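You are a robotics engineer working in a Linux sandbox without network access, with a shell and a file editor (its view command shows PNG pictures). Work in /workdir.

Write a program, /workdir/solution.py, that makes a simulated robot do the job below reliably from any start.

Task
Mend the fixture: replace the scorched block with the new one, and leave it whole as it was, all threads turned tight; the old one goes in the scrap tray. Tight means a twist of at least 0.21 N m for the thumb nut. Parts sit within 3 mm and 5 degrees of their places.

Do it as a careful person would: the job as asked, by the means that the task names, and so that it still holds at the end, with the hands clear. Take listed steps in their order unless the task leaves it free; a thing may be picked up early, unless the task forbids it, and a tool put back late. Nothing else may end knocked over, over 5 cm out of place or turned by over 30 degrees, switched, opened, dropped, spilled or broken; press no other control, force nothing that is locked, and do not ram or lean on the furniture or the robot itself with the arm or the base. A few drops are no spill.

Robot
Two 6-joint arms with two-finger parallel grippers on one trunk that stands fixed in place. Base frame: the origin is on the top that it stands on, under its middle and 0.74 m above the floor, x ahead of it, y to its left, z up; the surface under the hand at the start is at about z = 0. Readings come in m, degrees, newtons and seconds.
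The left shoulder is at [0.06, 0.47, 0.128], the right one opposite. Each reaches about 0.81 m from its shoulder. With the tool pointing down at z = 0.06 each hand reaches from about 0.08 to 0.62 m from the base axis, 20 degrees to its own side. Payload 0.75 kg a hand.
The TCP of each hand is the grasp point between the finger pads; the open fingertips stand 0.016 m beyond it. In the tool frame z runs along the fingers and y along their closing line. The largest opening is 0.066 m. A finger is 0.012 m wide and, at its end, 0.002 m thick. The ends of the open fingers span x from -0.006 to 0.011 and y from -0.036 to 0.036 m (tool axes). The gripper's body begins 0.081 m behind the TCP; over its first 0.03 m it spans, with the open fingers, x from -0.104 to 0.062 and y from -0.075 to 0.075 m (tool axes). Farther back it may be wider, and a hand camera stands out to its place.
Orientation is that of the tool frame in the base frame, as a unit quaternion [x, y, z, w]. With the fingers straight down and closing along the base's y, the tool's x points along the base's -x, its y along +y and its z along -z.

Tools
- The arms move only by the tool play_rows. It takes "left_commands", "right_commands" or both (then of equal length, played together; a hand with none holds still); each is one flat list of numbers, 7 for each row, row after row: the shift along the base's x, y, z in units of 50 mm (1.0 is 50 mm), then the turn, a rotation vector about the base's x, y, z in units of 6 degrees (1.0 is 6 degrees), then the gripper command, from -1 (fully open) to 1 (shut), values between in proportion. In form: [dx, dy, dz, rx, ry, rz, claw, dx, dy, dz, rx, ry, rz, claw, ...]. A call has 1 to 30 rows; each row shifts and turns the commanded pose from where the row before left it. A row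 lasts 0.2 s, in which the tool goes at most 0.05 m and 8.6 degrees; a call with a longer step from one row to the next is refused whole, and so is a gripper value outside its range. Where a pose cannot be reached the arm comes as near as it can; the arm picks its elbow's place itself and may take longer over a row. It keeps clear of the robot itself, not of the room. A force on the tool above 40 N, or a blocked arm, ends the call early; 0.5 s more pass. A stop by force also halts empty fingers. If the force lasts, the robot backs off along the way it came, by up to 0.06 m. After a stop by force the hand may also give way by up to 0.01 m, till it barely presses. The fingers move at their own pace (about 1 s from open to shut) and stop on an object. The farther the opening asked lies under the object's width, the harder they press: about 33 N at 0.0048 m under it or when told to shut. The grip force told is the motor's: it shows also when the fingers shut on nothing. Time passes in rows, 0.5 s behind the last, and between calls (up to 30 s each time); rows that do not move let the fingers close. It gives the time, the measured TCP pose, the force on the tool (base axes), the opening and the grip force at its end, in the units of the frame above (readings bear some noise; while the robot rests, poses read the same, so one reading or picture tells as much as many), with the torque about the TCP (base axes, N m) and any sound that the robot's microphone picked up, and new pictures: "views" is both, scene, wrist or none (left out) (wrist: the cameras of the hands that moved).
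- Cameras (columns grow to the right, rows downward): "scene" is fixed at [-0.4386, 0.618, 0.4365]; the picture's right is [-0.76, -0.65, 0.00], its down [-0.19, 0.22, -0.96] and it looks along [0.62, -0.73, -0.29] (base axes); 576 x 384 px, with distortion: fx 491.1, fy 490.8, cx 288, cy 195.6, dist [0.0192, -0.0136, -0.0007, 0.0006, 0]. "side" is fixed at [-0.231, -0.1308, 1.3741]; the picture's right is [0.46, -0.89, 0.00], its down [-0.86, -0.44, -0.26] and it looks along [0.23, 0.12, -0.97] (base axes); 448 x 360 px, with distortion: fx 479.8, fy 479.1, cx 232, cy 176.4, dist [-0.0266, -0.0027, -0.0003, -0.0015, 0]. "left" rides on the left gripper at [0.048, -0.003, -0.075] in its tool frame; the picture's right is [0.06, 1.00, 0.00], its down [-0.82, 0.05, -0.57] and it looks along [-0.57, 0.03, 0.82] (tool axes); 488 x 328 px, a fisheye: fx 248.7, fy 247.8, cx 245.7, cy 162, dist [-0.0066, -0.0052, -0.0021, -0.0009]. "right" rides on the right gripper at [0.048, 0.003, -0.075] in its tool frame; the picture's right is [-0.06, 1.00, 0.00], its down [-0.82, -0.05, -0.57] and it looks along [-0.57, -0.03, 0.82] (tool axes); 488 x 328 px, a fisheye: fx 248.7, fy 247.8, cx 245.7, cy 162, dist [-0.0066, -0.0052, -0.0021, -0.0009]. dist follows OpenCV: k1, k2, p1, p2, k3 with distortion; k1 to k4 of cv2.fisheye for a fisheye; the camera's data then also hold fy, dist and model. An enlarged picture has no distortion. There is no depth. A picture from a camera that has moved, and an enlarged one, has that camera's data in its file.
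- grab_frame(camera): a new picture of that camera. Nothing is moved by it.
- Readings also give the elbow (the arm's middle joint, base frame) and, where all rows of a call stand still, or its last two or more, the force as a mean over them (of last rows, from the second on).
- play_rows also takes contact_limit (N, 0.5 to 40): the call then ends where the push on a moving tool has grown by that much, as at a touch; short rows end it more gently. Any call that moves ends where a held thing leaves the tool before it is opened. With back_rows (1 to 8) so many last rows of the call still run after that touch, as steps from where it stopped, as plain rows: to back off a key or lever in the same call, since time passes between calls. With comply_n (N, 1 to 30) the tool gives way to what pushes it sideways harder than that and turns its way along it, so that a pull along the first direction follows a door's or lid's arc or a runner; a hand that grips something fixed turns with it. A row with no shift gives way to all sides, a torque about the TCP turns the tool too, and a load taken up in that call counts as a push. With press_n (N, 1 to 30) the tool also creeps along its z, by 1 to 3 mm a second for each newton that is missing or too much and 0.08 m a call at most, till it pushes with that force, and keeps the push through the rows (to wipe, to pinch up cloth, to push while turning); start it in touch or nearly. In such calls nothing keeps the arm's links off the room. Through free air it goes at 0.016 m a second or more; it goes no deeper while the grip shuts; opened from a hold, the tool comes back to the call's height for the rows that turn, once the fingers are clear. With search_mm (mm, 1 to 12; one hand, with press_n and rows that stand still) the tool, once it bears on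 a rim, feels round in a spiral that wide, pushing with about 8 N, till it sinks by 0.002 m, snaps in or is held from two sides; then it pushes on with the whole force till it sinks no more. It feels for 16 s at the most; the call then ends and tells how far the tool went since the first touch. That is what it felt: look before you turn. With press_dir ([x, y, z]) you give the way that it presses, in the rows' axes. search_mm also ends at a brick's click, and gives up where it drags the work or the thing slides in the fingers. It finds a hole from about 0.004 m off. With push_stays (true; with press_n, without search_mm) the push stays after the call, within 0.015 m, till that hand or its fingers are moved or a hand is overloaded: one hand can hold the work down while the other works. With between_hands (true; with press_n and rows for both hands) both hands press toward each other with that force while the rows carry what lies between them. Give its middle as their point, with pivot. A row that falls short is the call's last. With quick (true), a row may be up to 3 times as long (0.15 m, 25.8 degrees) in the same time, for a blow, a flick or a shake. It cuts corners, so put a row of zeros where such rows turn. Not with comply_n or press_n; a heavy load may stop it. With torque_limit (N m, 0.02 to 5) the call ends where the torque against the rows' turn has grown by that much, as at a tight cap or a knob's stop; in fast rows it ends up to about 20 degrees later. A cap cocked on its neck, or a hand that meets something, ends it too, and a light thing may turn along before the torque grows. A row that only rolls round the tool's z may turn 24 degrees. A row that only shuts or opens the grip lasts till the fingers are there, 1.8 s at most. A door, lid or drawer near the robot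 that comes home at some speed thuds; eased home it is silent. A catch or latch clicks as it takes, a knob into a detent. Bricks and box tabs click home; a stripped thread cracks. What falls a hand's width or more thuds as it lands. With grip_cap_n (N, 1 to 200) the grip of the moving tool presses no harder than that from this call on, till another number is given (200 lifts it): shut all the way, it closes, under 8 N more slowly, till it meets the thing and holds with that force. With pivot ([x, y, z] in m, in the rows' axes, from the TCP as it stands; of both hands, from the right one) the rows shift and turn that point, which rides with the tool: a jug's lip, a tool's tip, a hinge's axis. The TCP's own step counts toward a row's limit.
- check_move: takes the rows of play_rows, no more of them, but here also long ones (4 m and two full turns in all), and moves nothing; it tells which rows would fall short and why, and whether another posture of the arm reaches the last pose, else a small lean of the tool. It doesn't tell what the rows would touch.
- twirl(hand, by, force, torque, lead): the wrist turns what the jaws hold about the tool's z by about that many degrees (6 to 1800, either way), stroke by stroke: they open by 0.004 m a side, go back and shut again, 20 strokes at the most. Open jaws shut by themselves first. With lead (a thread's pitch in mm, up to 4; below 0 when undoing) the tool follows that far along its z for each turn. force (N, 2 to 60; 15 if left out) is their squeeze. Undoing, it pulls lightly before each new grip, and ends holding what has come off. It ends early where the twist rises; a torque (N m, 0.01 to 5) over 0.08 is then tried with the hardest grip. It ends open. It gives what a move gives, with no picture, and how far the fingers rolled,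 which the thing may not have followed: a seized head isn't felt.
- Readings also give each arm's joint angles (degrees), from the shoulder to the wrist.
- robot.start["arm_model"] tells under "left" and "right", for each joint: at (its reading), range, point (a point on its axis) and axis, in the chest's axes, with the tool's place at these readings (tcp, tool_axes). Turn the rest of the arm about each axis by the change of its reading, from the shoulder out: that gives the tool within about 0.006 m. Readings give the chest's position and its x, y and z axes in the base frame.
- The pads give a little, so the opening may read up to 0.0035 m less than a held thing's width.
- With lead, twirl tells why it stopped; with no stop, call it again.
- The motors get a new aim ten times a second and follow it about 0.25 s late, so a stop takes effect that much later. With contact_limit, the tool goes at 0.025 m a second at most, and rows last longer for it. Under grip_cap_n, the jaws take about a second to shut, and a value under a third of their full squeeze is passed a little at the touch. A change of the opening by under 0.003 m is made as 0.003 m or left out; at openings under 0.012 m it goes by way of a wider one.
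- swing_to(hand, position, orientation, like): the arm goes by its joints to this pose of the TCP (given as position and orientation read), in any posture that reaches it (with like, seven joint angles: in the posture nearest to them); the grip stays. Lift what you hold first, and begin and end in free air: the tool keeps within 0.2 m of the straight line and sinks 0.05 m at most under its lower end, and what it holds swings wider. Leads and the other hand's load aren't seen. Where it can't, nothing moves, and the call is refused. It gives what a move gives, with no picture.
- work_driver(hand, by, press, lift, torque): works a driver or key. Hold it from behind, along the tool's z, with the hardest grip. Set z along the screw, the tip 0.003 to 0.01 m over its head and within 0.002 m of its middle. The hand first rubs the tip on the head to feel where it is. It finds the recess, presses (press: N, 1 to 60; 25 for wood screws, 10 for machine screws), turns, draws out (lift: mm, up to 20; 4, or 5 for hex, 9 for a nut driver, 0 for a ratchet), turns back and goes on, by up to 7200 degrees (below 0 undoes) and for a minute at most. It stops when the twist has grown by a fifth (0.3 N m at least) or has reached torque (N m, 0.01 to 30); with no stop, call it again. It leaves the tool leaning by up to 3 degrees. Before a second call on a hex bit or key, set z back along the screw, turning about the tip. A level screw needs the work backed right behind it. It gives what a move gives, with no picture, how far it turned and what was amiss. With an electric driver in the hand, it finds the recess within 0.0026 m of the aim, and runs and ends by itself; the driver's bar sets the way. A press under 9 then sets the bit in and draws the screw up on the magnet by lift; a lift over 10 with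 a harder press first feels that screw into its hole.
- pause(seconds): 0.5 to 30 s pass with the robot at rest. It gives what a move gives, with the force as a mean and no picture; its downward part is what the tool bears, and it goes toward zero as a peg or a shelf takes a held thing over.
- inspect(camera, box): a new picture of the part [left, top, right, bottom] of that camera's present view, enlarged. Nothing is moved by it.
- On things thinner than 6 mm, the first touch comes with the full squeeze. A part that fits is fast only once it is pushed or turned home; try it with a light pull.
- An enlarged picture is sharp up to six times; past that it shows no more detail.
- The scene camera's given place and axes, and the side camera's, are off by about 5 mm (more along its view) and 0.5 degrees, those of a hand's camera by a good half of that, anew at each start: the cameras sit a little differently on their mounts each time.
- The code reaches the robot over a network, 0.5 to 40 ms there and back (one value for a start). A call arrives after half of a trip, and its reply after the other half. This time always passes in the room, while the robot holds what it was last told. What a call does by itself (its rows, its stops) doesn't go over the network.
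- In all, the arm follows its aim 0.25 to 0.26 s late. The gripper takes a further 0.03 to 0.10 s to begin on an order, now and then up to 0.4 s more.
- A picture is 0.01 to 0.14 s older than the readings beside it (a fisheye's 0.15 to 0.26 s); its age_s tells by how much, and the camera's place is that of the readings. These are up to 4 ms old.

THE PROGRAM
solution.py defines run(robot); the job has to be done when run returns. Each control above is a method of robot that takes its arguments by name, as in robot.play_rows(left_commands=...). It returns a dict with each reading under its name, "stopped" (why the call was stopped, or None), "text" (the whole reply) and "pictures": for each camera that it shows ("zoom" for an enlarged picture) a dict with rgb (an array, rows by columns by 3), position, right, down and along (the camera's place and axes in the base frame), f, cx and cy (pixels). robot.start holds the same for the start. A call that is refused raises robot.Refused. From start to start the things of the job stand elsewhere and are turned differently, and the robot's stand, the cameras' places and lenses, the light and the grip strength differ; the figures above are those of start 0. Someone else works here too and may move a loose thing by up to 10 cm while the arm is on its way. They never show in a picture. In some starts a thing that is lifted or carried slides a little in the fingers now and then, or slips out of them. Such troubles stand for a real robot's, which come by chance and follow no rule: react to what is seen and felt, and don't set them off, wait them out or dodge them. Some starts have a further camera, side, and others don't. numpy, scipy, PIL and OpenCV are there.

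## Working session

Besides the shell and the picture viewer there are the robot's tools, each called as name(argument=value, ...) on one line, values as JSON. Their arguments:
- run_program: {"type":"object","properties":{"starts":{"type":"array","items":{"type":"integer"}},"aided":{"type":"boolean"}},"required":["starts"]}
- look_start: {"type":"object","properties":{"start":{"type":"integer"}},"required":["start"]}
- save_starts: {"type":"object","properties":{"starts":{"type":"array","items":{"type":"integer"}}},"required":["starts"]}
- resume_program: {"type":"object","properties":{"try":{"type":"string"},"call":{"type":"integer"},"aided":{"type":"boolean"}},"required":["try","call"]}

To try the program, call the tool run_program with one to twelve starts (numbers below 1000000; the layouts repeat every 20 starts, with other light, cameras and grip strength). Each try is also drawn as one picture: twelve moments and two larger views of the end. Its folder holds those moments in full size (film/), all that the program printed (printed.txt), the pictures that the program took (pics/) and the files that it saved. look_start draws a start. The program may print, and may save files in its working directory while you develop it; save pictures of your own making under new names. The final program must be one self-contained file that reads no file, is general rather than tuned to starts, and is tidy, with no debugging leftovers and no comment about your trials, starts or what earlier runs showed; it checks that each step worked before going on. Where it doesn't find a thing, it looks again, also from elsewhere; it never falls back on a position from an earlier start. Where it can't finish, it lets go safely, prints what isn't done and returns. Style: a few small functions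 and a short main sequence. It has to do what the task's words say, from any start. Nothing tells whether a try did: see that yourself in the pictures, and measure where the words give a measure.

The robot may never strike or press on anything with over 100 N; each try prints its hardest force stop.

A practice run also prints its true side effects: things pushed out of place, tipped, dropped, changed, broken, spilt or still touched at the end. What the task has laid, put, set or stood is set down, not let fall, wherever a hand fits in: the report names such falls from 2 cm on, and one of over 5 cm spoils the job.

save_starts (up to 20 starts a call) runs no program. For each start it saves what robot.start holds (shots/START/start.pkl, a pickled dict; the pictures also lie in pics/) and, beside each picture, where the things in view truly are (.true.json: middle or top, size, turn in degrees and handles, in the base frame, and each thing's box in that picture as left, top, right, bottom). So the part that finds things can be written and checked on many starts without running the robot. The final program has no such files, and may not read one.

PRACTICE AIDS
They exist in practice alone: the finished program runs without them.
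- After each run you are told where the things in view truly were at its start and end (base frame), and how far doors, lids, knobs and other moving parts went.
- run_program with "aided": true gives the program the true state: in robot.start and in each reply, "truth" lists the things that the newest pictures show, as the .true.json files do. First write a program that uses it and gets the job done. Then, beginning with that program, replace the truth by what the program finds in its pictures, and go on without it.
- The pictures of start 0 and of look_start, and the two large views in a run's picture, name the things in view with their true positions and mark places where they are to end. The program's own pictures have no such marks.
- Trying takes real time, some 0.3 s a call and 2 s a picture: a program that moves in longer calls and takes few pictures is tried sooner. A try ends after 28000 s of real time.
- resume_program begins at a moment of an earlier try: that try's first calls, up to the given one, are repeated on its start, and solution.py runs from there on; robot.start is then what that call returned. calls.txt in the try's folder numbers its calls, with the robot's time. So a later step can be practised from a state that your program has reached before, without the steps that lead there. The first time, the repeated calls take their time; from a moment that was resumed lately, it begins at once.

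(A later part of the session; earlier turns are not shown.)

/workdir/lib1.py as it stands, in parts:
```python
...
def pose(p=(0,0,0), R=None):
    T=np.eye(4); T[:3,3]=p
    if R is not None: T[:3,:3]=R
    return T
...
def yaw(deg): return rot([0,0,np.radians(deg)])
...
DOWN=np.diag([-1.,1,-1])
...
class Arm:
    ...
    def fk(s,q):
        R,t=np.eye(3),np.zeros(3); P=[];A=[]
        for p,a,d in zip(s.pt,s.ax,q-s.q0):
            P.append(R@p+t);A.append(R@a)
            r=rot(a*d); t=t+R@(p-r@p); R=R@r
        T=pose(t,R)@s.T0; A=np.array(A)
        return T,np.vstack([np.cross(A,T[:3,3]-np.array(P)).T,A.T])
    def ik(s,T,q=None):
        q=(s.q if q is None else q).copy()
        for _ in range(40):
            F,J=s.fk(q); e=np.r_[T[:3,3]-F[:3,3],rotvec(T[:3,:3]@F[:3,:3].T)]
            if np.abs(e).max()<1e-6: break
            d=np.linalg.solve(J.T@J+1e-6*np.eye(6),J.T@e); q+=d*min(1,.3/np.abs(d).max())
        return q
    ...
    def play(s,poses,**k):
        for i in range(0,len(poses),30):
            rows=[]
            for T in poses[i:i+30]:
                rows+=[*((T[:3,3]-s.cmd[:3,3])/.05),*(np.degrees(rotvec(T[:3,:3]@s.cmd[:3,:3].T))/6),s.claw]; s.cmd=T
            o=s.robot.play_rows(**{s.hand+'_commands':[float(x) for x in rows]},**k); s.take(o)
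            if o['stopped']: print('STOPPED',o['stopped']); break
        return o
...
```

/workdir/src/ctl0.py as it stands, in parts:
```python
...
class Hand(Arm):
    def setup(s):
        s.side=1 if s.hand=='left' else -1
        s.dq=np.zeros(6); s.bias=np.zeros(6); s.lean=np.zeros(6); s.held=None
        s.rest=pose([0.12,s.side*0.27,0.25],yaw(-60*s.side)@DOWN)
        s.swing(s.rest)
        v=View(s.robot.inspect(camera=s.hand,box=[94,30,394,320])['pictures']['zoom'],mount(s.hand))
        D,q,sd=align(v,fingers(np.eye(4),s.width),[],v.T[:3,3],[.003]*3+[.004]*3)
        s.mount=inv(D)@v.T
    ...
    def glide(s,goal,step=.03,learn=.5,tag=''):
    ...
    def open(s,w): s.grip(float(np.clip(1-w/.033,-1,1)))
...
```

run_program(starts=[0,1,2,3,4,5], aided=true)

```text
start 0: the program ran to its end; ended at 113 s after 42 calls; force stops 0; side effects: none; picture: runs/007_start0/film.png
truly, at the start (base frame, m): new block middle [0.186, 0.297, 0.016], turned 119.0 degrees; nest plate middle [0.17, 0.01, 0.073], turned -90.0 degrees; pressure bridge middle [0.17, 0.01, 0.099], turned -90.0 degrees; spacer sleeve middle [0.17, 0.078, 0.09], turned -90.0 degrees; thrust collar middle [0.17, 0.078, 0.121], turned -90.0 degrees; spacer sleeve middle [0.17, -0.058, 0.09], turned -90.0 degrees; thrust collar middle [0.17, -0.058, 0.121], turned -90.0 degrees; thumb nut middle [0.17, 0.078, 0.134], turned -90.0 degrees; thumb nut middle [0.17, -0.058, 0.134], turned -90.0 degrees; scorched block middle [0.17, 0.01, 0.06], turned -90.0 degrees; scrap bin top [0.103, -0.264, 0.004], turned -92.0 degrees; leaflet middle [0.473, -0.043, 0.133], turned -90.0 degrees; scrap tray middle [0.103, -0.264, 0.023], turned -92.0 degrees
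truly, at the end (base frame, m): new block middle [0.186, 0.297, 0.016], turned 119.0 degrees; nest plate middle [0.17, 0.01, 0.073], turned -90.0 degrees; pressure bridge middle [0.17, 0.01, 0.099], turned -90.0 degrees; spacer sleeve middle [0.17, 0.078, 0.09], turned -90.0 degrees; thrust collar middle [0.17, 0.078, 0.121], turned -90.0 degrees; spacer sleeve middle [0.17, -0.058, 0.09], turned -90.0 degrees; thrust collar middle [0.17, -0.058, 0.121], turned -90.0 degrees; thumb nut middle [0.17, 0.078, 0.134], turned -90.0 degrees; thumb nut middle [0.17, -0.058, 0.134], turned -90.0 degrees; scorched block middle [0.17, 0.01, 0.06], turned -90.0 degrees; scrap bin top [0.103, -0.264, 0.004], turned -92.0 degrees; leaflet middle [0.473, -0.043, 0.133], turned -90.0 degrees; scrap tray middle [0.103, -0.264, 0.023], turned -92.0 degrees

start 1: the program ran to its end; ended at 113 s after 42 calls; force stops 0; side effects: none; picture: runs/007_start1/film.png
truly, at the start (base frame, m): new block middle [0.173, 0.275, 0.016], turned 63.0 degrees; nest plate middle [0.22, 0.06, 0.073], turned -90.0 degrees; pressure bridge middle [0.22, 0.06, 0.099], turned -90.0 degrees; spacer sleeve middle [0.22, 0.128, 0.09], turned -90.0 degrees; thrust collar middle [0.22, 0.128, 0.121], turned -90.0 degrees; spacer sleeve middle [0.22, -0.008, 0.09], turned -90.0 degrees; thrust collar middle [0.22, -0.008, 0.121], turned -90.0 degrees; thumb nut middle [0.22, 0.128, 0.134], turned -90.0 degrees; thumb nut middle [0.22, -0.008, 0.134], turned -90.0 degrees; scorched block middle [0.22, 0.06, 0.06], turned -90.0 degrees; scrap bin top [0.194, -0.243, 0.004], turned -109.0 degrees; leaflet middle [0.507, 0.207, 0.133], turned -82.0 degrees; scrap tray middle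 [0.194, -0.243, 0.023], turned -109.0 degrees
truly, at the end (base frame, m): new block middle [0.173, 0.275, 0.016], turned 63.0 degrees; nest plate middle [0.22, 0.06, 0.073], turned -90.0 degrees; pressure bridge middle [0.22, 0.06, 0.099], turned -90.0 degrees; spacer sleeve middle [0.22, 0.128, 0.09], turned -90.0 degrees; thrust collar middle [0.22, 0.128, 0.121], turned -90.0 degrees; spacer sleeve middle [0.22, -0.008, 0.09], turned -90.0 degrees; thrust collar middle [0.22, -0.008, 0.121], turned -90.0 degrees; thumb nut middle [0.22, 0.128, 0.134], turned -90.0 degrees; thumb nut middle [0.22, -0.008, 0.134], turned -90.0 degrees; scorched block middle [0.22, 0.06, 0.06], turned -90.0 degrees; scrap bin top [0.194, -0.243, 0.004], turned -109.0 degrees; scrap tray middle [0.194, -0.243, 0.023], turned -109.0 degrees; leaflet middle [0.507, 0.207, 0.133], turned -82.0 degrees

start 2: the program ran to its end; ended at 114 s after 42 calls; force stops 0; side effects: none; picture: runs/007_start2/film.png
truly, at the start (base frame, m): new block middle [0.299, 0.125, 0.016], turned -11.0 degrees; nest plate middle [0.22, -0.04, 0.073], turned -90.0 degrees; pressure bridge middle [0.22, -0.04, 0.099], turned -90.0 degrees; spacer sleeve middle [0.22, 0.028, 0.09], turned -90.0 degrees; thrust collar middle [0.22, 0.028, 0.121], turned -90.0 degrees; spacer sleeve middle [0.22, -0.108, 0.09], turned -90.0 degrees; thrust collar middle [0.22, -0.108, 0.121], turned -90.0 degrees; thumb nut middle [0.22, 0.028, 0.134], turned -90.0 degrees; thumb nut middle [0.22, -0.108, 0.134], turned -90.0 degrees; scorched block middle [0.22, -0.04, 0.06], turned -90.0 degrees; scrap bin top [0.291, -0.295, 0.004], turned -69.0 degrees; scrap tray middle [0.291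, -0.295, 0.023], turned -69.0 degrees; leaflet middle [0.53, -0.076, 0.133], turned -92.0 degrees
truly, at the end (base frame, m): new block middle [0.299, 0.125, 0.016], turned -11.0 degrees; nest plate middle [0.22, -0.04, 0.073], turned -90.0 degrees; pressure bridge middle [0.22, -0.04, 0.099], turned -90.0 degrees; spacer sleeve middle [0.22, 0.028, 0.09], turned -90.0 degrees; thrust collar middle [0.22, 0.028, 0.121], turned -90.0 degrees; spacer sleeve middle [0.22, -0.108, 0.09], turned -90.0 degrees; thrust collar middle [0.22, -0.108, 0.121], turned -90.0 degrees; thumb nut middle [0.22, 0.028, 0.134], turned -90.0 degrees; thumb nut middle [0.22, -0.108, 0.134], turned -90.0 degrees; scorched block middle [0.22, -0.04, 0.06], turned -90.0 degrees; scrap bin top [0.291, -0.295, 0.004], turned -69.0 degrees; leaflet middle [0.53, -0.076, 0.133], turned -92.0 degrees; scrap tray middle [0.291, -0.295, 0.023], turned -69.0 degrees

start 3: the program ran to its end; ended at 114 s after 42 calls; force stops 0; side effects: none; picture: runs/007_start3/film.png
truly, at the start (base frame, m): new block middle [0.2, 0.246, 0.016], turned -132.0 degrees; nest plate middle [0.17, 0.01, 0.073], turned -90.0 degrees; pressure bridge middle [0.17, 0.01, 0.099], turned -90.0 degrees; spacer sleeve middle [0.17, 0.078, 0.09], turned -90.0 degrees; thrust collar middle [0.17, 0.078, 0.121], turned -90.0 degrees; spacer sleeve middle [0.17, -0.058, 0.09], turned -90.0 degrees; thrust collar middle [0.17, -0.058, 0.121], turned -90.0 degrees; thumb nut middle [0.17, 0.078, 0.134], turned -90.0 degrees; thumb nut middle [0.17, -0.058, 0.134], turned -90.0 degrees; scorched block middle [0.17, 0.01, 0.06], turned -90.0 degrees; scrap bin top [0.183, -0.284, 0.004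], turned -64.0 degrees; leaflet middle [0.396, 0.111, 0.133], turned -102.0 degrees; scrap tray middle [0.183, -0.284, 0.023], turned -64.0 degrees
truly, at the end (base frame, m): new block middle [0.2, 0.246, 0.016], turned -132.0 degrees; nest plate middle [0.17, 0.01, 0.073], turned -90.0 degrees; pressure bridge middle [0.17, 0.01, 0.099], turned -90.0 degrees; spacer sleeve middle [0.17, 0.078, 0.09], turned -90.0 degrees; thrust collar middle [0.17, 0.078, 0.121], turned -90.0 degrees; spacer sleeve middle [0.17, -0.058, 0.09], turned -90.0 degrees; thrust collar middle [0.17, -0.058, 0.121], turned -90.0 degrees; thumb nut middle [0.17, 0.078, 0.134], turned -90.0 degrees; thumb nut middle [0.17, -0.058, 0.134], turned -90.0 degrees; scorched block middle [0.17, 0.01, 0.06], turned -90.0 degrees; scrap bin top [0.183, -0.284, 0.004], turned -64.0 degrees; leaflet middle [0.396, 0.111, 0.133], turned -102.0 degrees; scrap tray middle [0.183, -0.284, 0.023], turned -64.0 degrees

start 4: the program ran to its end; ended at 115 s after 42 calls; force stops 0; side effects: none; picture: runs/007_start4/film.png
truly, at the start (base frame, m): new block middle [0.162, 0.212, 0.016], turned 123.0 degrees; nest plate middle [0.17, 0.01, 0.073], turned -90.0 degrees; pressure bridge middle [0.17, 0.01, 0.099], turned -90.0 degrees; spacer sleeve middle [0.17, 0.078, 0.09], turned -90.0 degrees; thrust collar middle [0.17, 0.078, 0.121], turned -90.0 degrees; spacer sleeve middle [0.17, -0.058, 0.09], turned -90.0 degrees; thrust collar middle [0.17, -0.058, 0.121], turned -90.0 degrees; thumb nut middle [0.17, 0.078, 0.134], turned -90.0 degrees; thumb nut middle [0.17, -0.058, 0.134], turned -90.0 degrees; scorched block middle [0.17, 0.01, 0.06], turned -90.0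 degrees; scrap bin top [0.228, -0.249, 0.004], turned -71.0 degrees; leaflet middle [0.459, 0.034, 0.133], turned -92.0 degrees; scrap tray middle [0.228, -0.249, 0.023], turned -71.0 degrees
truly, at the end (base frame, m): new block middle [0.162, 0.212, 0.016], turned 123.0 degrees; nest plate middle [0.17, 0.01, 0.073], turned -90.0 degrees; pressure bridge middle [0.17, 0.01, 0.099], turned -90.0 degrees; spacer sleeve middle [0.17, 0.078, 0.09], turned -90.0 degrees; thrust collar middle [0.17, 0.078, 0.121], turned -90.0 degrees; spacer sleeve middle [0.17, -0.058, 0.09], turned -90.0 degrees; thrust collar middle [0.17, -0.058, 0.121], turned -90.0 degrees; thumb nut middle [0.17, 0.078, 0.134], turned -90.0 degrees; thumb nut middle [0.17, -0.058, 0.134], turned -90.0 degrees; scorched block middle [0.17, 0.01, 0.06], turned -90.0 degrees; scrap bin top [0.228, -0.249, 0.004], turned -71.0 degrees; leaflet middle [0.459, 0.034, 0.133], turned -92.0 degrees; scrap tray middle [0.228, -0.249, 0.023], turned -71.0 degrees

start 5: the program ran to its end; ended at 113 s after 42 calls; force stops 0; side effects: none; picture: runs/007_start5/film.png
truly, at the start (base frame, m): new block middle [0.243, 0.146, 0.016], turned -104.0 degrees; nest plate middle [0.17, 0.01, 0.073], turned -90.0 degrees; pressure bridge middle [0.17, 0.01, 0.099], turned -90.0 degrees; spacer sleeve middle [0.17, 0.078, 0.09], turned -90.0 degrees; thrust collar middle [0.17, 0.078, 0.121], turned -90.0 degrees; spacer sleeve middle [0.17, -0.058, 0.09], turned -90.0 degrees; thrust collar middle [0.17, -0.058, 0.121], turned -90.0 degrees; thumb nut middle [0.17, 0.078, 0.134], turned -90.0 degrees; thumb nut middle [0.17, -0.058, 0.134], turned -90.0 degrees; scorched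 block middle [0.17, 0.01, 0.06], turned -90.0 degrees; scrap bin top [0.134, -0.25, 0.004], turned -122.0 degrees; leaflet middle [0.461, 0.009, 0.133], turned -77.0 degrees; scrap tray middle [0.134, -0.25, 0.023], turned -122.0 degrees
truly, at the end (base frame, m): new block middle [0.243, 0.146, 0.016], turned -104.0 degrees; nest plate middle [0.17, 0.01, 0.073], turned -90.0 degrees; pressure bridge middle [0.17, 0.01, 0.099], turned -90.0 degrees; spacer sleeve middle [0.17, 0.078, 0.09], turned -90.0 degrees; thrust collar middle [0.17, 0.078, 0.121], turned -90.0 degrees; spacer sleeve middle [0.17, -0.058, 0.09], turned -90.0 degrees; thrust collar middle [0.17, -0.058, 0.121], turned -90.0 degrees; thumb nut middle [0.17, 0.078, 0.134], turned -90.0 degrees; thumb nut middle [0.17, -0.058, 0.134], turned -90.0 degrees; scorched block middle [0.17, 0.01, 0.06], turned -90.0 degrees; scrap bin top [0.134, -0.25, 0.004], turned -122.0 degrees; leaflet middle [0.461, 0.009, 0.133], turned -77.0 degrees; scrap tray middle [0.134, -0.25, 0.023], turned -122.0 degrees
```

```bash
cd /workdir; ls runs; cat runs/007_start0/out.txt
```

```text
002_start5
003_start5
004_start14
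004_start5
005_start5
006_start18
007_start0
007_start1
007_start2
007_start3
007_start4
007_start5
swing 2.0 None [ 0.13 -0.64 -0.03 -0.06 -0.22 -0.29]
swing 3.8 None [ 0.18 -0.7   0.11  0.02 -0.22 -0.33]
  glide  5 d [  49.  -169.2  -48. ] err [ -0.6  -0.9 -10.1] qerr [-0.13 -1.08 -0.53  0.01  0.44 -0.13] F [-1.4  4.8 -1.6]
(1.6, 0.6, 8, 1) 2.3 [ 0.09  0.98  0.47 -0.1   0.04  0.26] [-0.5  0.8 -9.1] [ 0.9 -1.3 -0.5]
(1.6, 0.6, 8, 1) 2.3 [ 0.17  1.04  0.35 -0.22 -0.1   0.35] [-0.3 -0.3 -8.8] [ 1.3 -1.7  0.8]
(1.6, 0.6, 8, 1) 2.3 [ 0.22  0.97  0.48 -0.27 -0.26  0.41] [-0.5 -0.3 -9. ] [ 0.1 -1.6  0.2]
(1.6, 0.6, 8, 1) 2.3 [ 0.18  1.    0.58 -0.16 -0.19  0.35] [-0.7  0.2 -9.7] [ 1.2 -3.5  0.7]
(1.6, 0.6, 8, 1) 2.3 [ 0.22  0.86  0.39 -0.16 -0.12  0.39] [-0.9 -0.1 -7.8] [-0.3  0.1 -0.2]
(2.2, 0.6, 12, 1) 3.1 [ 0.13  0.98  0.23 -0.1   0.02  0.3 ] [-0.4 -0.3 -7.9] [ 0.3 -1.8  0.4]
(2.2, 0.6, 12, 1) 3.1 [ 0.1   0.77  0.42 -0.21  0.1  -0.05] [-0.3  1.  -7.3] [-0.5  0.9 -1.3]
(2.2, 0.6, 12, 1) 3.1 [ 0.1   1.2   0.22 -0.12  0.07  0.11] [-0.2 -0.3 -9.2] [ 0.6 -4.7  0.8]
(2.2, 0.6, 12, 1) 3.1 [ 0.2   0.84  0.55 -0.16  0.    0.05] [-1.1  0.9 -8.5] [ 0.6  0.2 -1.7]
(2.2, 0.6, 12, 1) 3.1 [ 0.1   0.94  0.42 -0.1   0.13  0.11] [-0.6  0.9 -8.5] [ 0.9 -2.   0.6]
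(1.5, 0.5, 6, 2) 3.1 [ 0.    0.83  0.56  0.1  -0.01 -0.01] [-0.7  1.  -8.5] [-0.9  2.3 -2.2]
(1.5, 0.5, 6, 2) 3.1 [ 0.12  0.61  0.57 -0.12  0.05  0.13] [-0.8  1.5 -7.1] [-0.8  1.6 -1.5]
(1.5, 0.5, 6, 2) 3.1 [ 0.09  0.73  0.49 -0.   -0.04  0.25] [-0.8  0.7 -7.5] [-0.1 -0.9 -0.4]
(1.5, 0.5, 6, 2) 3.2 [ 0.14  0.79  0.53 -0.12 -0.08 -0.01] [-0.7  0.7 -8. ] [ 0.7 -2.7  1.9]
(1.5, 0.5, 6, 2) 3.1 [ 0.18  0.67  0.33 -0.11  0.23  0.19] [-1.2  0.9 -6.3] [ 0.  -0.4  0.8]
(3, 0.5, 16, 1) 3.9 [ 0.06  0.47  0.59 -0.11  0.17  0.07] [-0.7  2.3 -6.2] [-0.7  0.1  0.4]
(3, 0.5, 16, 1) 3.9 [ 0.06  0.78  0.51 -0.06  0.05  0.06] [-0.6  1.2 -7.8] [-0.1 -0.2 -1.1]
(3, 0.5, 16, 1) 3.9 [ 0.11  0.96  0.42 -0.12 -0.14 -0.04] [-0.3 -0.  -8.6] [ 0.6  0.4 -1. ]
(3, 0.5, 16, 1) 3.9 [ 0.04  0.54  0.82  0.03 -0.34  0.03] [-0.8  1.3 -7.9] [-0.2 -0.3  0.9]
(3, 0.5, 16, 1) 3.9 [-0.05  0.64  0.81  0.03 -0.17  0.11] [-0.4  1.9 -8.5] [ 0.   0.1 -0.2]
  glide  26 d [  97.7 -124.3   10.3] err [-0.   2.3 -7.4] qerr [ 0.06 -0.02 -1.46  0.11  0.2  -0.07] F [-3.5  8.4 -3.4]
(1.6, 0.6, 8, 1) 2.3 [-0.02  0.79  0.63 -0.16 -0.24  0.09] [  0.9  -0.3 -10.4] [ 2.1 -3.   2.7]
(1.6, 0.6, 8, 1) 2.3 [ 0.04  1.27  1.25 -0.05 -0.78 -0.14] [  0.5  -1.7 -18.1] [ 4.2 -9.6  2.6]
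(1.6, 0.6, 8, 1) 2.3 [ 0.17  1.31  0.79 -0.09 -0.46  0.15] [ -0.6  -1.9 -16.2] [ 2.8 -7.8  2.8]
(1.6, 0.6, 8, 1) 2.3 [ 0.04  1.43 -0.3  -0.06  0.26  0.02] [  0.4  -1.3 -11.8] [-3.6  7.3 -3.1]
(1.6, 0.6, 8, 1) 2.3 [-0.    1.49  0.07 -0.17 -0.14 -0.05] [  1.3  -1.6 -14.3] [ 2.9 -7.2  3.3]
(2.2, 0.6, 12, 1) 3.2 [ 0.07  1.75  0.14 -0.38 -0.01 -0.04] [  1.2  -1.4 -17. ] [ 3.3 -8.5  3.9]
(2.2, 0.6, 12, 1) 3.1 [ 0.14  2.13 -0.71 -0.05  0.33  0.13] [ -0.1  -2.8 -16.5] [ 1.6 -5.2  1.1]
(2.2, 0.6, 12, 1) 3.2 [ 0.09  1.38  0.23 -0.24 -0.03  0.02] [  0.4  -1.1 -14. ] [ 1.5 -5.2  1.4]
(2.2, 0.6, 12, 1) 3.0 [ 0.06  1.73  0.34 -0.06 -0.06  0.2 ] [  0.3  -1.4 -17.7] [-1.6  3.7 -3.3]
(2.2, 0.6, 12, 1) 3.2 [ 0.14  1.61  0.46 -0.36 -0.2   0.04] [  0.5  -1.5 -17.3] [ 2.5 -6.9  2. ]
(1.5, 0.5, 6, 2) 3.1 [ 0.01  1.23  0.59 -0.15 -0.04  0.13] [  0.5  -0.2 -14.4] [-2.1  4.5 -3.6]
(1.5, 0.5, 6, 2) 3.1 [ 0.02  1.29  1.49 -0.12 -0.88 -0.01] [  0.7  -1.2 -19.4] [ 2.4 -8.3  2.2]
(1.5, 0.5, 6, 2) 3.3 [-0.02  1.07  0.74 -0.13 -0.28  0.11] [  0.8  -0.4 -13.7] [-2.6  6.2 -3.1]
(1.5, 0.5, 6, 2) 3.1 [-0.02  1.15  0.9  -0.07 -0.05  0.12] [  0.3   0.5 -15.2] [ 0.4 -0.7  0.6]
(1.5, 0.5, 6, 2) 3.1 [ 0.05  1.77 -0.86 -0.33  0.45  0.11] [  1.4  -1.7 -12.3] [-0.6  0.9 -1.8]
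Traceback (most recent call last):
  File "solution.py", line 237, in run
    try: main(robot)
         ~~~~^^^^^^^
  File "solution.py", line 334, in main
    t=A.o['t']; A.play(P+[G])
                ~~~~~~^^^^^^^
  File "solution.py", line 56, in play
    o=s.robot.play_rows(**{s.hand+'_commands':[float(x) for x in rows]},**k); s.take(o)
  File "solution.py", line 19, in f
    o=getattr(s.r,name)(**k); s.n+=1
Refused: row 2 steps farther than a row can; nothing moved
```

```bash
cd /workdir && cat > src/exp4.py <<'E'
def main(robot):
    t0=time.time()
    A=Hand(robot,'left'); B=Hand(robot,'right'); B.setup(); A.setup()
    rec=[]
    for c in ((.17,.1,.2),(.27,-.02,.21)):
        G0=pose(c,yaw(-90)@DOWN); A.glide(G0); q=A.ik(A.cmd)
        for s in [1]*22+[-1]*26+[0]*3+[1]*26:
            q=q+s*np.radians([.05,.12,.1,.06,.06,.06]); A.play([A.fk(q)[0]])
            rec.append((A.o['t'],q,A.q,A.fk(A.q)[1].T@np.r_[A.force,A.torque]))
    pickle.dump(rec,open('rec.pkl','wb'))
    print('real',time.time()-t0,A.o['t'])
E
cat lib1.py src/ctl0.py src/exp4.py > solution.py
```

```text
(no output)
```

run_program(starts=[0,1], aided=true)

```text
start 0: the program ran to its end; ended at 118 s after 160 calls; force stops 0; side effects: none; picture: runs/008_start0/film.png
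truly, at the start (base frame, m): new block middle [0.186, 0.297, 0.016], turned 119.0 degrees; nest plate middle [0.17, 0.01, 0.073], turned -90.0 degrees; pressure bridge middle [0.17, 0.01, 0.099], turned -90.0 degrees; spacer sleeve middle [0.17, 0.078, 0.09], turned -90.0 degrees; thrust collar middle [0.17, 0.078, 0.121], turned -90.0 degrees; spacer sleeve middle [0.17, -0.058, 0.09], turned -90.0 degrees; thrust collar middle [0.17, -0.058, 0.121], turned -90.0 degrees; thumb nut middle [0.17, 0.078, 0.134], turned -90.0 degrees; thumb nut middle [0.17, -0.058, 0.134], turned -90.0 degrees; scorched block middle [0.17, 0.01, 0.06], turned -90.0 degrees; scrap bin top [0.103, -0.264, 0.004], turned -92.0 degrees; leaflet middle [0.473, -0.043, 0.133], turned -90.0 degrees; scrap tray middle [0.103, -0.264, 0.023], turned -92.0 degrees
truly, at the end (base frame, m): new block middle [0.186, 0.297, 0.016], turned 119.0 degrees; nest plate middle [0.17, 0.01, 0.073], turned -90.0 degrees; pressure bridge middle [0.17, 0.01, 0.099], turned -90.0 degrees; spacer sleeve middle [0.17, 0.078, 0.09], turned -90.0 degrees; thrust collar middle [0.17, 0.078, 0.121], turned -90.0 degrees; spacer sleeve middle [0.17, -0.058, 0.09], turned -90.0 degrees; thrust collar middle [0.17, -0.058, 0.121], turned -90.0 degrees; thumb nut middle [0.17, 0.078, 0.134], turned -90.0 degrees; thumb nut middle [0.17, -0.058, 0.134], turned -90.0 degrees; scorched block middle [0.17, 0.01, 0.06], turned -90.0 degrees; scrap bin top [0.103, -0.264, 0.004], turned -92.0 degrees; leaflet middle [0.473, -0.043, 0.133], turned -90.0 degrees; scrap tray middle [0.103, -0.264, 0.023], turned -92.0 degrees
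real 140.99244022369385 118.2

start 1: the program ran to its end; ended at 120 s after 160 calls; force stops 0; side effects: none; picture: runs/008_start1/film.png
truly, at the start (base frame, m): new block middle [0.173, 0.275, 0.016], turned 63.0 degrees; nest plate middle [0.22, 0.06, 0.073], turned -90.0 degrees; pressure bridge middle [0.22, 0.06, 0.099], turned -90.0 degrees; spacer sleeve middle [0.22, 0.128, 0.09], turned -90.0 degrees; thrust collar middle [0.22, 0.128, 0.121], turned -90.0 degrees; spacer sleeve middle [0.22, -0.008, 0.09], turned -90.0 degrees; thrust collar middle [0.22, -0.008, 0.121], turned -90.0 degrees; thumb nut middle [0.22, 0.128, 0.134], turned -90.0 degrees; thumb nut middle [0.22, -0.008, 0.134], turned -90.0 degrees; scorched block middle [0.22, 0.06, 0.06], turned -90.0 degrees; scrap bin top [0.194, -0.243, 0.004], turned -109.0 degrees; leaflet middle [0.507, 0.207, 0.133], turned -82.0 degrees; scrap tray middle [0.194, -0.243, 0.023], turned -109.0 degrees
truly, at the end (base frame, m): new block middle [0.173, 0.275, 0.016], turned 63.0 degrees; nest plate middle [0.22, 0.06, 0.073], turned -90.0 degrees; pressure bridge middle [0.22, 0.06, 0.099], turned -90.0 degrees; spacer sleeve middle [0.22, 0.128, 0.09], turned -90.0 degrees; thrust collar middle [0.22, 0.128, 0.121], turned -90.0 degrees; spacer sleeve middle [0.22, -0.008, 0.09], turned -90.0 degrees; thrust collar middle [0.22, -0.008, 0.121], turned -90.0 degrees; thumb nut middle [0.22, 0.128, 0.134], turned -90.0 degrees; thumb nut middle [0.22, -0.008, 0.134], turned -90.0 degrees; scorched block middle [0.22, 0.06, 0.06], turned -90.0 degrees; scrap bin top [0.194, -0.243, 0.004], turned -109.0 degrees; scrap tray middle [0.194, -0.243, 0.023], turned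 -109.0 degrees; leaflet middle [0.507, 0.207, 0.133], turned -82.0 degrees
real 139.53946590423584 119.9
```

```bash
cd /workdir; python3 -c "import matplotlib; print(matplotlib.__version__)"; cat > plot.py <<'E'
import numpy as np,cv2
def plot(series,w=320,h=240,title=''):
    im=np.full((h,w,3),255,'u1'); X=np.concatenate([s[0] for s in series]);Y=np.concatenate([s[1] for s in series])
    x0,x1,y0,y1=X.min(),X.max()+1e-9,Y.min(),Y.max()+1e-9
    for (x,y),c in zip(series,[(200,0,0),(0,0,200),(0,150,0),(0,150,200),(150,0,150),(0,0,0)]*5):
        P=np.c_[10+(np.array(x)-x0)/(x1-x0)*(w-20),h-10-(np.array(y)-y0)/(y1-y0)*(h-30)].astype('i4'); cv2.polylines(im,[P],False,c,1,cv2.LINE_AA)
        for p in P: cv2.circle(im,tuple(int(a) for a in p),2,c,-1)
    cv2.putText(im,'%s x%.2f..%.2f y%.2f..%.2f'%(title,x0,x1,y0,y1),(2,12),0,.4,(0,0,0)); cv2.rectangle(im,(0,0),(w-1,h-1),(0,0,0)); return im
E
python3 - <<'E'
from plot import *
import pickle
rows=[]
for s in (0,1):
    rec=pickle.load(open(f'runs/008_start{s}/rec.pkl','rb'))
    for r in (rec[:77],rec[77:]):
        u=np.degrees([x[1] for x in r]);q=np.degrees([x[2] for x in r]); tau=np.array([x[3] for x in r])
        rows.append(np.hstack([plot([(u[:,j]-u[0,j],q[:,j]-u[0,j])],title='j%d'%j) for j in range(6)]))
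        print([np.polyfit(np.radians(q[:,j]-u[:,j]),tau[:,j],1).round(2).tolist() for j in range(6)])
cv2.imwrite('tmp/m.png',np.vstack(rows))
E
```

```text
[[8.74, -0.01], [53.65, -0.63], [81.41, -0.59], [10.65, -0.0], [8.06, -0.04], [2.76, -0.01]]
[[-7.54, -0.07], [8.8, -0.16], [-12.84, -0.05], [7.27, -0.05], [17.78, -0.28], [-2.26, 0.01]]
[[13.02, -0.0], [47.45, -0.59], [51.92, -0.45], [3.41, 0.01], [-5.57, -0.07], [-0.03, -0.0]]
[[7.71, 0.02], [20.96, -0.1], [-17.09, 0.43], [12.64, 0.0], [22.36, 0.16], [1.13, -0.0]]Traceback (most recent call last):
  File "<string>", line 1, in <module>
    import matplotlib; print(matplotlib.__version__)
    ^^^^^^^^^^^^^^^^^
ModuleNotFoundError: No module named 'matplotlib'
```

View /workdir/tmp/m.png

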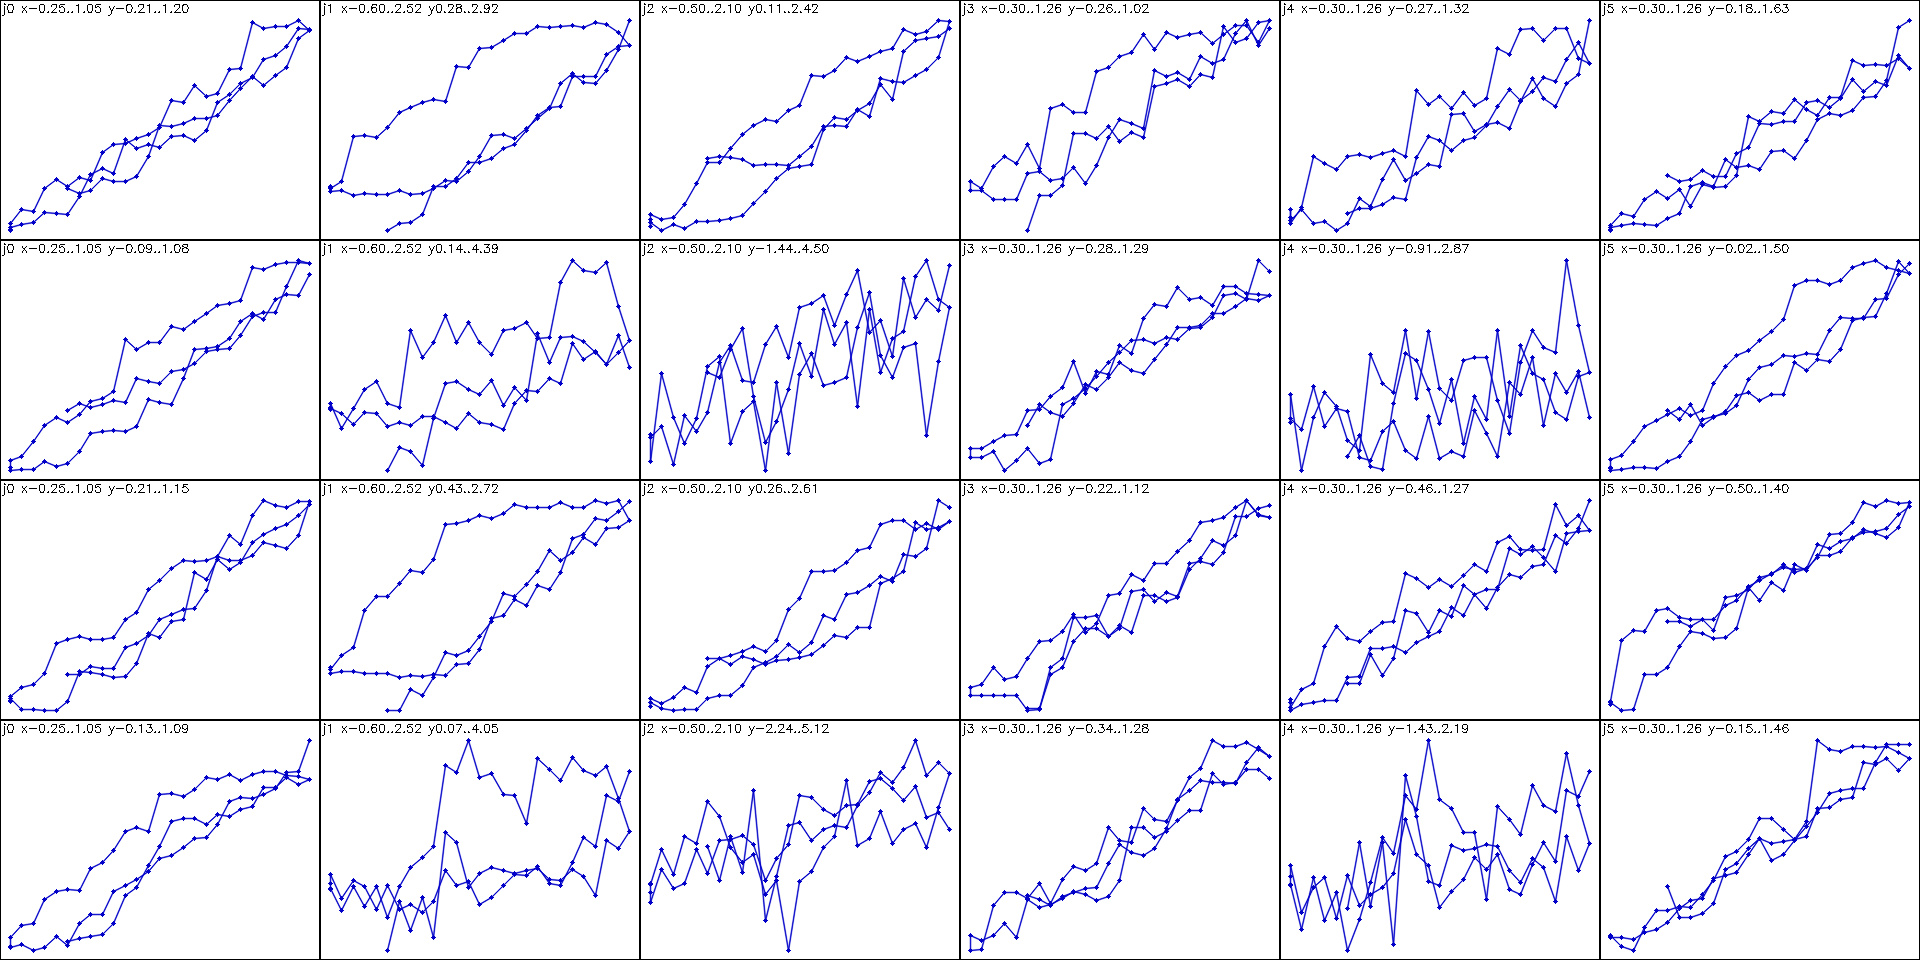

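```bash
cd /workdir && python3 - <<'E'
from plot import *
from lib1 import *
rows=[]
class R: pass
for s in (0,1):
    rec=pickle.load(open(f'runs/008_start{s}/rec.pkl','rb')); st,log=pickle.load(open(f'runs/008_start{s}/log.pkl','rb'))
    R.start=st; A=Arm(R,'left')
    byt={o['t']:o for n,k,o in log if n=='play_rows'}
    for r in (rec[:77],rec[77:]):
        O=[byt[x[0]] for x in r]
        u=np.degrees([x[1] for x in r]);q=np.array([o['left_joint angles'] for o in O])[:,[0,1,3,4,5,6]]
        e=np.array([o['left_position']-A.fk(np.radians(a))[0][:3,3] for o,a in zip(O,q)])*1000
        rows.append(np.hstack([plot([(u[:,j]-u[0,j],q[:,j]-u[0,j])],w=270,title='j%d'%j) for j in range(6)]+[plot([(np.arange(77),e[:,j]) for j in range(3)])]))
print(O[5]['text'])
print(st['arm_model']['left'])
cv2.imwrite('tmp/m.png',np.vstack(rows))
E
```

```text
t: 67.8
left_position: [0.2693, -0.0183, 0.1948]
left_orientation: [0.705, 0.708, 0.01, -0.025]
left_force: [-2.1, 4.2, -0.9]
left_torque: [-0.01, -0.05, 0.04]
left_gripper_width: 0.066
left_gripper_force: 0.0
left_joint angles: [66.8, 48.2, 0.0, 20.2, 0.0, 114.7, -23.0]
left_elbow: [0.1639, 0.2281, 0.2842]
right_position: [0.1202, -0.2705, 0.2468]
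right_orientation: [-0.499, 0.866, -0.006, -0.004]
right_force: [-0.6, 0.3, -0.3]
right_torque: [-0.02, 0.03, 0.04]
right_gripper_width: 0.066
right_gripper_force: 0.0
right_joint angles: [73.4, -27.9, 0.0, 113.0, -0.2, 95.7, 13.4]
right_elbow: [0.035, -0.5539, 0.4209]
left joints allow a turn about the tool's z of: [150.0, -190.0]
chest position: [-0.0001, -0.0, 0.128]
chest axes: [[1.0, 0.0, 0.0], [0.0, 1.0, 0.0], [0.0, 0.0, 1.0]]
{'at': [49.45, 3.75, 0.0, 67.99, -0.05, 109.15, 49.19], 'range': [[-175.0, 175.0], [-104.0, 70.0], [0.0, 0.0], [2.0, 178.0], [-175.0, 175.0], [-105.0, 126.0], [-175.0, 175.0]], 'point': [[0.06, 0.47, -0.048], [0.06, 0.47, 0.0], [0.06, 0.47, 0.0], [0.1114, 0.4099, 0.2955], [0.2349, 0.2656, 0.3581], [0.2966, 0.1934, 0.3895], [0.2956, 0.1947, 0.2847]], 'axis': [[0.0, 0.0, -1.0], [0.7599, 0.6501, 0.0], [0.0, 0.0, 0.0], [0.7599, 0.6501, 0.0], [-0.6174, 0.7216, -0.3133], [0.7597, 0.6503, 0.0009], [0.0095, -0.0125, 0.9999]], 'slides': [False, False, False, False, False, False, False], 'tcp': [0.2948, 0.1959, 0.1898], 'tool_axes': [[-1.0, 0.0034, 0.0088], [0.0035, 0.9999, 0.0124], [-0.0087, 0.0125, -0.9999]]}
```

View /workdir/tmp/m.png

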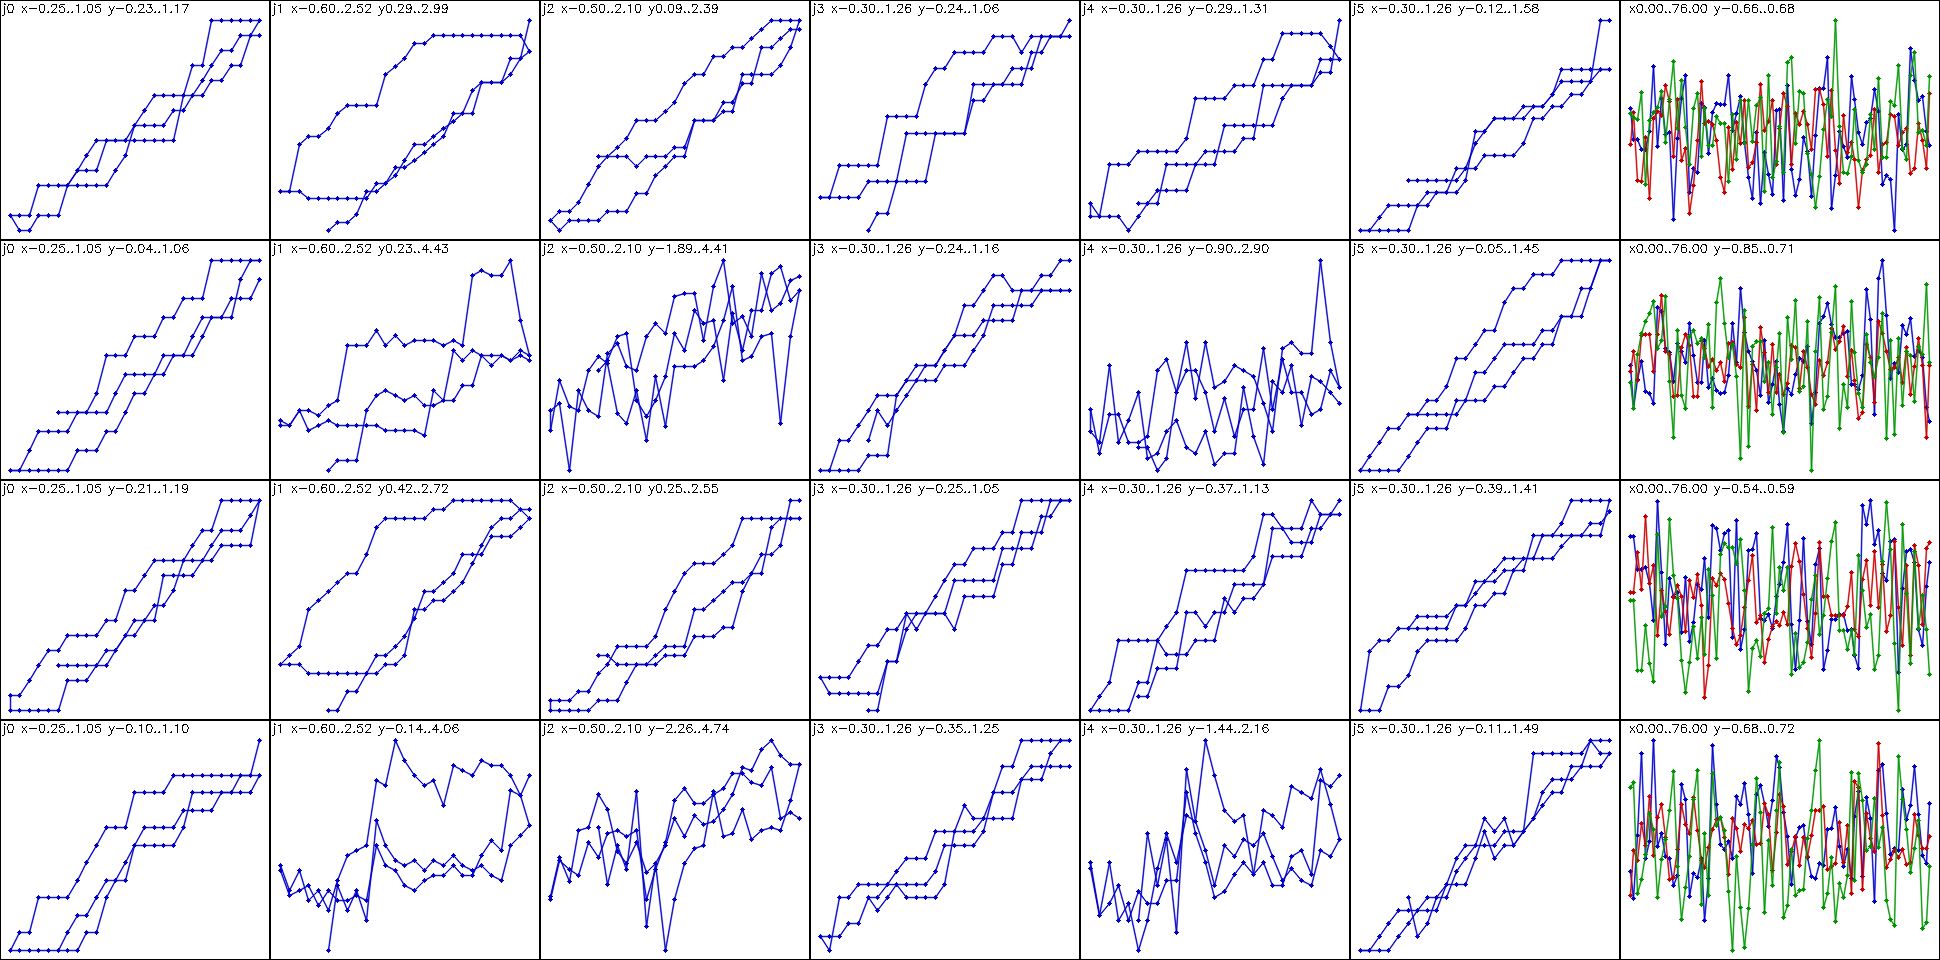

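```bash
cd /workdir && python3 - <<'E'
import pickle,glob,json,numpy as np,cv2
ims=[];LAY={}
for s in range(20):
    T={}
    for f in glob.glob(f'shots/{s}/pics/*.true.json'):
        j=json.load(open(f))
        for t in (j if isinstance(j,list) else j.get('things',j)): T[t['name']]=t
    g=lambda n:np.array(T[n].get('centre',T[n].get('middle')))
    F=g('nest plate'); d=lambda p,sd:np.hypot(p[0]-.06,p[1]-.47*sd)
    LAY[s]={n:(g(n),T[n].get('yaw',T[n].get('turn')),T[n]['size']) for n in ('nest plate','new block','scrap tray','leaflet') if n in T}
    print(s,F[:2],'L %.3f R %.3f'%(d(F,1),d(F,-1)),'new',LAY[s].get('new block',[0,0])[:2],'tray',LAY[s]['scrap tray'][:2],'%.3f'%d(g('scrap tray'),-1))
    im=np.full((360,400,3),255,'u1'); px=lambda p:(int(200-p[1]*400),int(280-p[0]*400))
    for n,(c,y,sz) in LAY[s].items():
        if n=='nest plate': sz=[.2,.13]
        a=np.radians(y);R=np.array([[np.cos(a),-np.sin(a)],[np.sin(a),np.cos(a)]])
        cv2.polylines(im,[np.array([px(c[:2]+R@[i*sz[0]/2,j*sz[1]/2]) for i,j in((1,1),(1,-1),(-1,-1),(-1,1))])],True,(0,0,0),1)
    for c,r in (((0,0),.045),((.06,.47),.1),((.06,-.47),.1)): cv2.circle(im,px(c),int(r*400),(0,0,255))
    cv2.putText(im,str(s),(5,15),0,.5,(0,0,0)); cv2.rectangle(im,(0,0),(399,359),(0,0,0)); ims.append(im)
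pickle.dump(LAY,open('tmp/lay.pkl','wb'))
cv2.imwrite('tmp/m.png',np.vstack([np.hstack(ims[i:i+5]) for i in range(0,20,5)]))
E
```

```text
0 [0.17 0.01] L 0.473 R 0.492 new (array([0.186, 0.297, 0.016]), 119.0) tray (array([ 0.103, -0.264,  0.023]), -92.0) 0.210
1 [0.22 0.06] L 0.440 R 0.554 new (array([0.173, 0.275, 0.016]), 63.0) tray (array([ 0.194, -0.243,  0.023]), -109.0) 0.264
2 [ 0.22 -0.04] L 0.535 R 0.459 new (array([0.299, 0.125, 0.016]), -11.0) tray (array([ 0.291, -0.295,  0.023]), -69.0) 0.290
3 [0.17 0.01] L 0.473 R 0.492 new (array([0.2  , 0.246, 0.016]), -132.0) tray (array([ 0.183, -0.284,  0.023]), -64.0) 0.223
4 [0.17 0.01] L 0.473 R 0.492 new (array([0.162, 0.212, 0.016]), 123.0) tray (array([ 0.228, -0.249,  0.023]), -71.0) 0.278
5 [0.17 0.01] L 0.473 R 0.492 new (array([0.243, 0.146, 0.016]), -104.0) tray (array([ 0.134, -0.25 ,  0.023]), -122.0) 0.232
6 [0.22 0.06] L 0.440 R 0.554 new (array([0.127, 0.26 , 0.016]), 149.0) tray (array([ 0.316, -0.248,  0.023]), -92.0) 0.339
7 [ 0.22 -0.04] L 0.535 R 0.459 new (array([0.191, 0.307, 0.016]), 81.0) tray (array([ 0.243, -0.383,  0.023]), -52.0) 0.203
8 [0.17 0.01] L 0.473 R 0.492 new (array([0.141, 0.233, 0.016]), 21.0) tray (array([ 0.218, -0.261,  0.023]), -79.0) 0.262
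9 [ 0.22 -0.09] L 0.582 R 0.412 new (array([0.276, 0.12 , 0.016]), -103.0) tray (array([ 0.298, -0.377,  0.023]), -120.0) 0.256
10 [0.22 0.06] L 0.440 R 0.554 new (array([0.187, 0.269, 0.016]), 125.0) tray (array([ 0.216, -0.242,  0.023]), -63.0) 0.276
11 [0.17 0.01] L 0.473 R 0.492 new (array([0.238, 0.178, 0.016]), 61.0) tray (array([ 0.19 , -0.25 ,  0.023]), -83.0) 0.256
12 [0.22 0.01] L 0.487 R 0.506 new (array([0.254, 0.192, 0.016]), 21.0) tray (array([ 0.294, -0.209,  0.023]), -106.0) 0.351
13 [0.27 0.01] L 0.506 R 0.524 new (array([0.338, 0.191, 0.016]), -124.0) tray (array([ 0.224, -0.273,  0.023]), -82.0) 0.256
14 [ 0.22 -0.04] L 0.535 R 0.459 new (array([0.305, 0.245, 0.016]), -135.0) tray (array([ 0.249, -0.276,  0.023]), -61.0) 0.271
15 [ 0.27 -0.04] L 0.552 R 0.479 new (array([0.34 , 0.11 , 0.016]), -55.0) tray (array([ 0.242, -0.33 ,  0.023]), -72.0) 0.230
16 [0.17 0.01] L 0.473 R 0.492 new (array([0.274, 0.351, 0.016]), -73.0) tray (array([ 0.173, -0.23 ,  0.023]), -106.0) 0.265
17 [0.17 0.01] L 0.473 R 0.492 new (array([0.253, 0.187, 0.016]), 107.0) tray (array([ 0.228, -0.293,  0.023]), -79.0) 0.244
18 [0.27 0.01] L 0.506 R 0.524 new (array([0.27 , 0.237, 0.016]), -142.0) tray (array([ 0.235, -0.333,  0.023]), -73.0) 0.222
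19 [0.22 0.06] L 0.440 R 0.554 new (array([0.276, 0.316, 0.016]), -58.0) tray (array([ 0.187, -0.234,  0.023]), -126.0) 0.268
```

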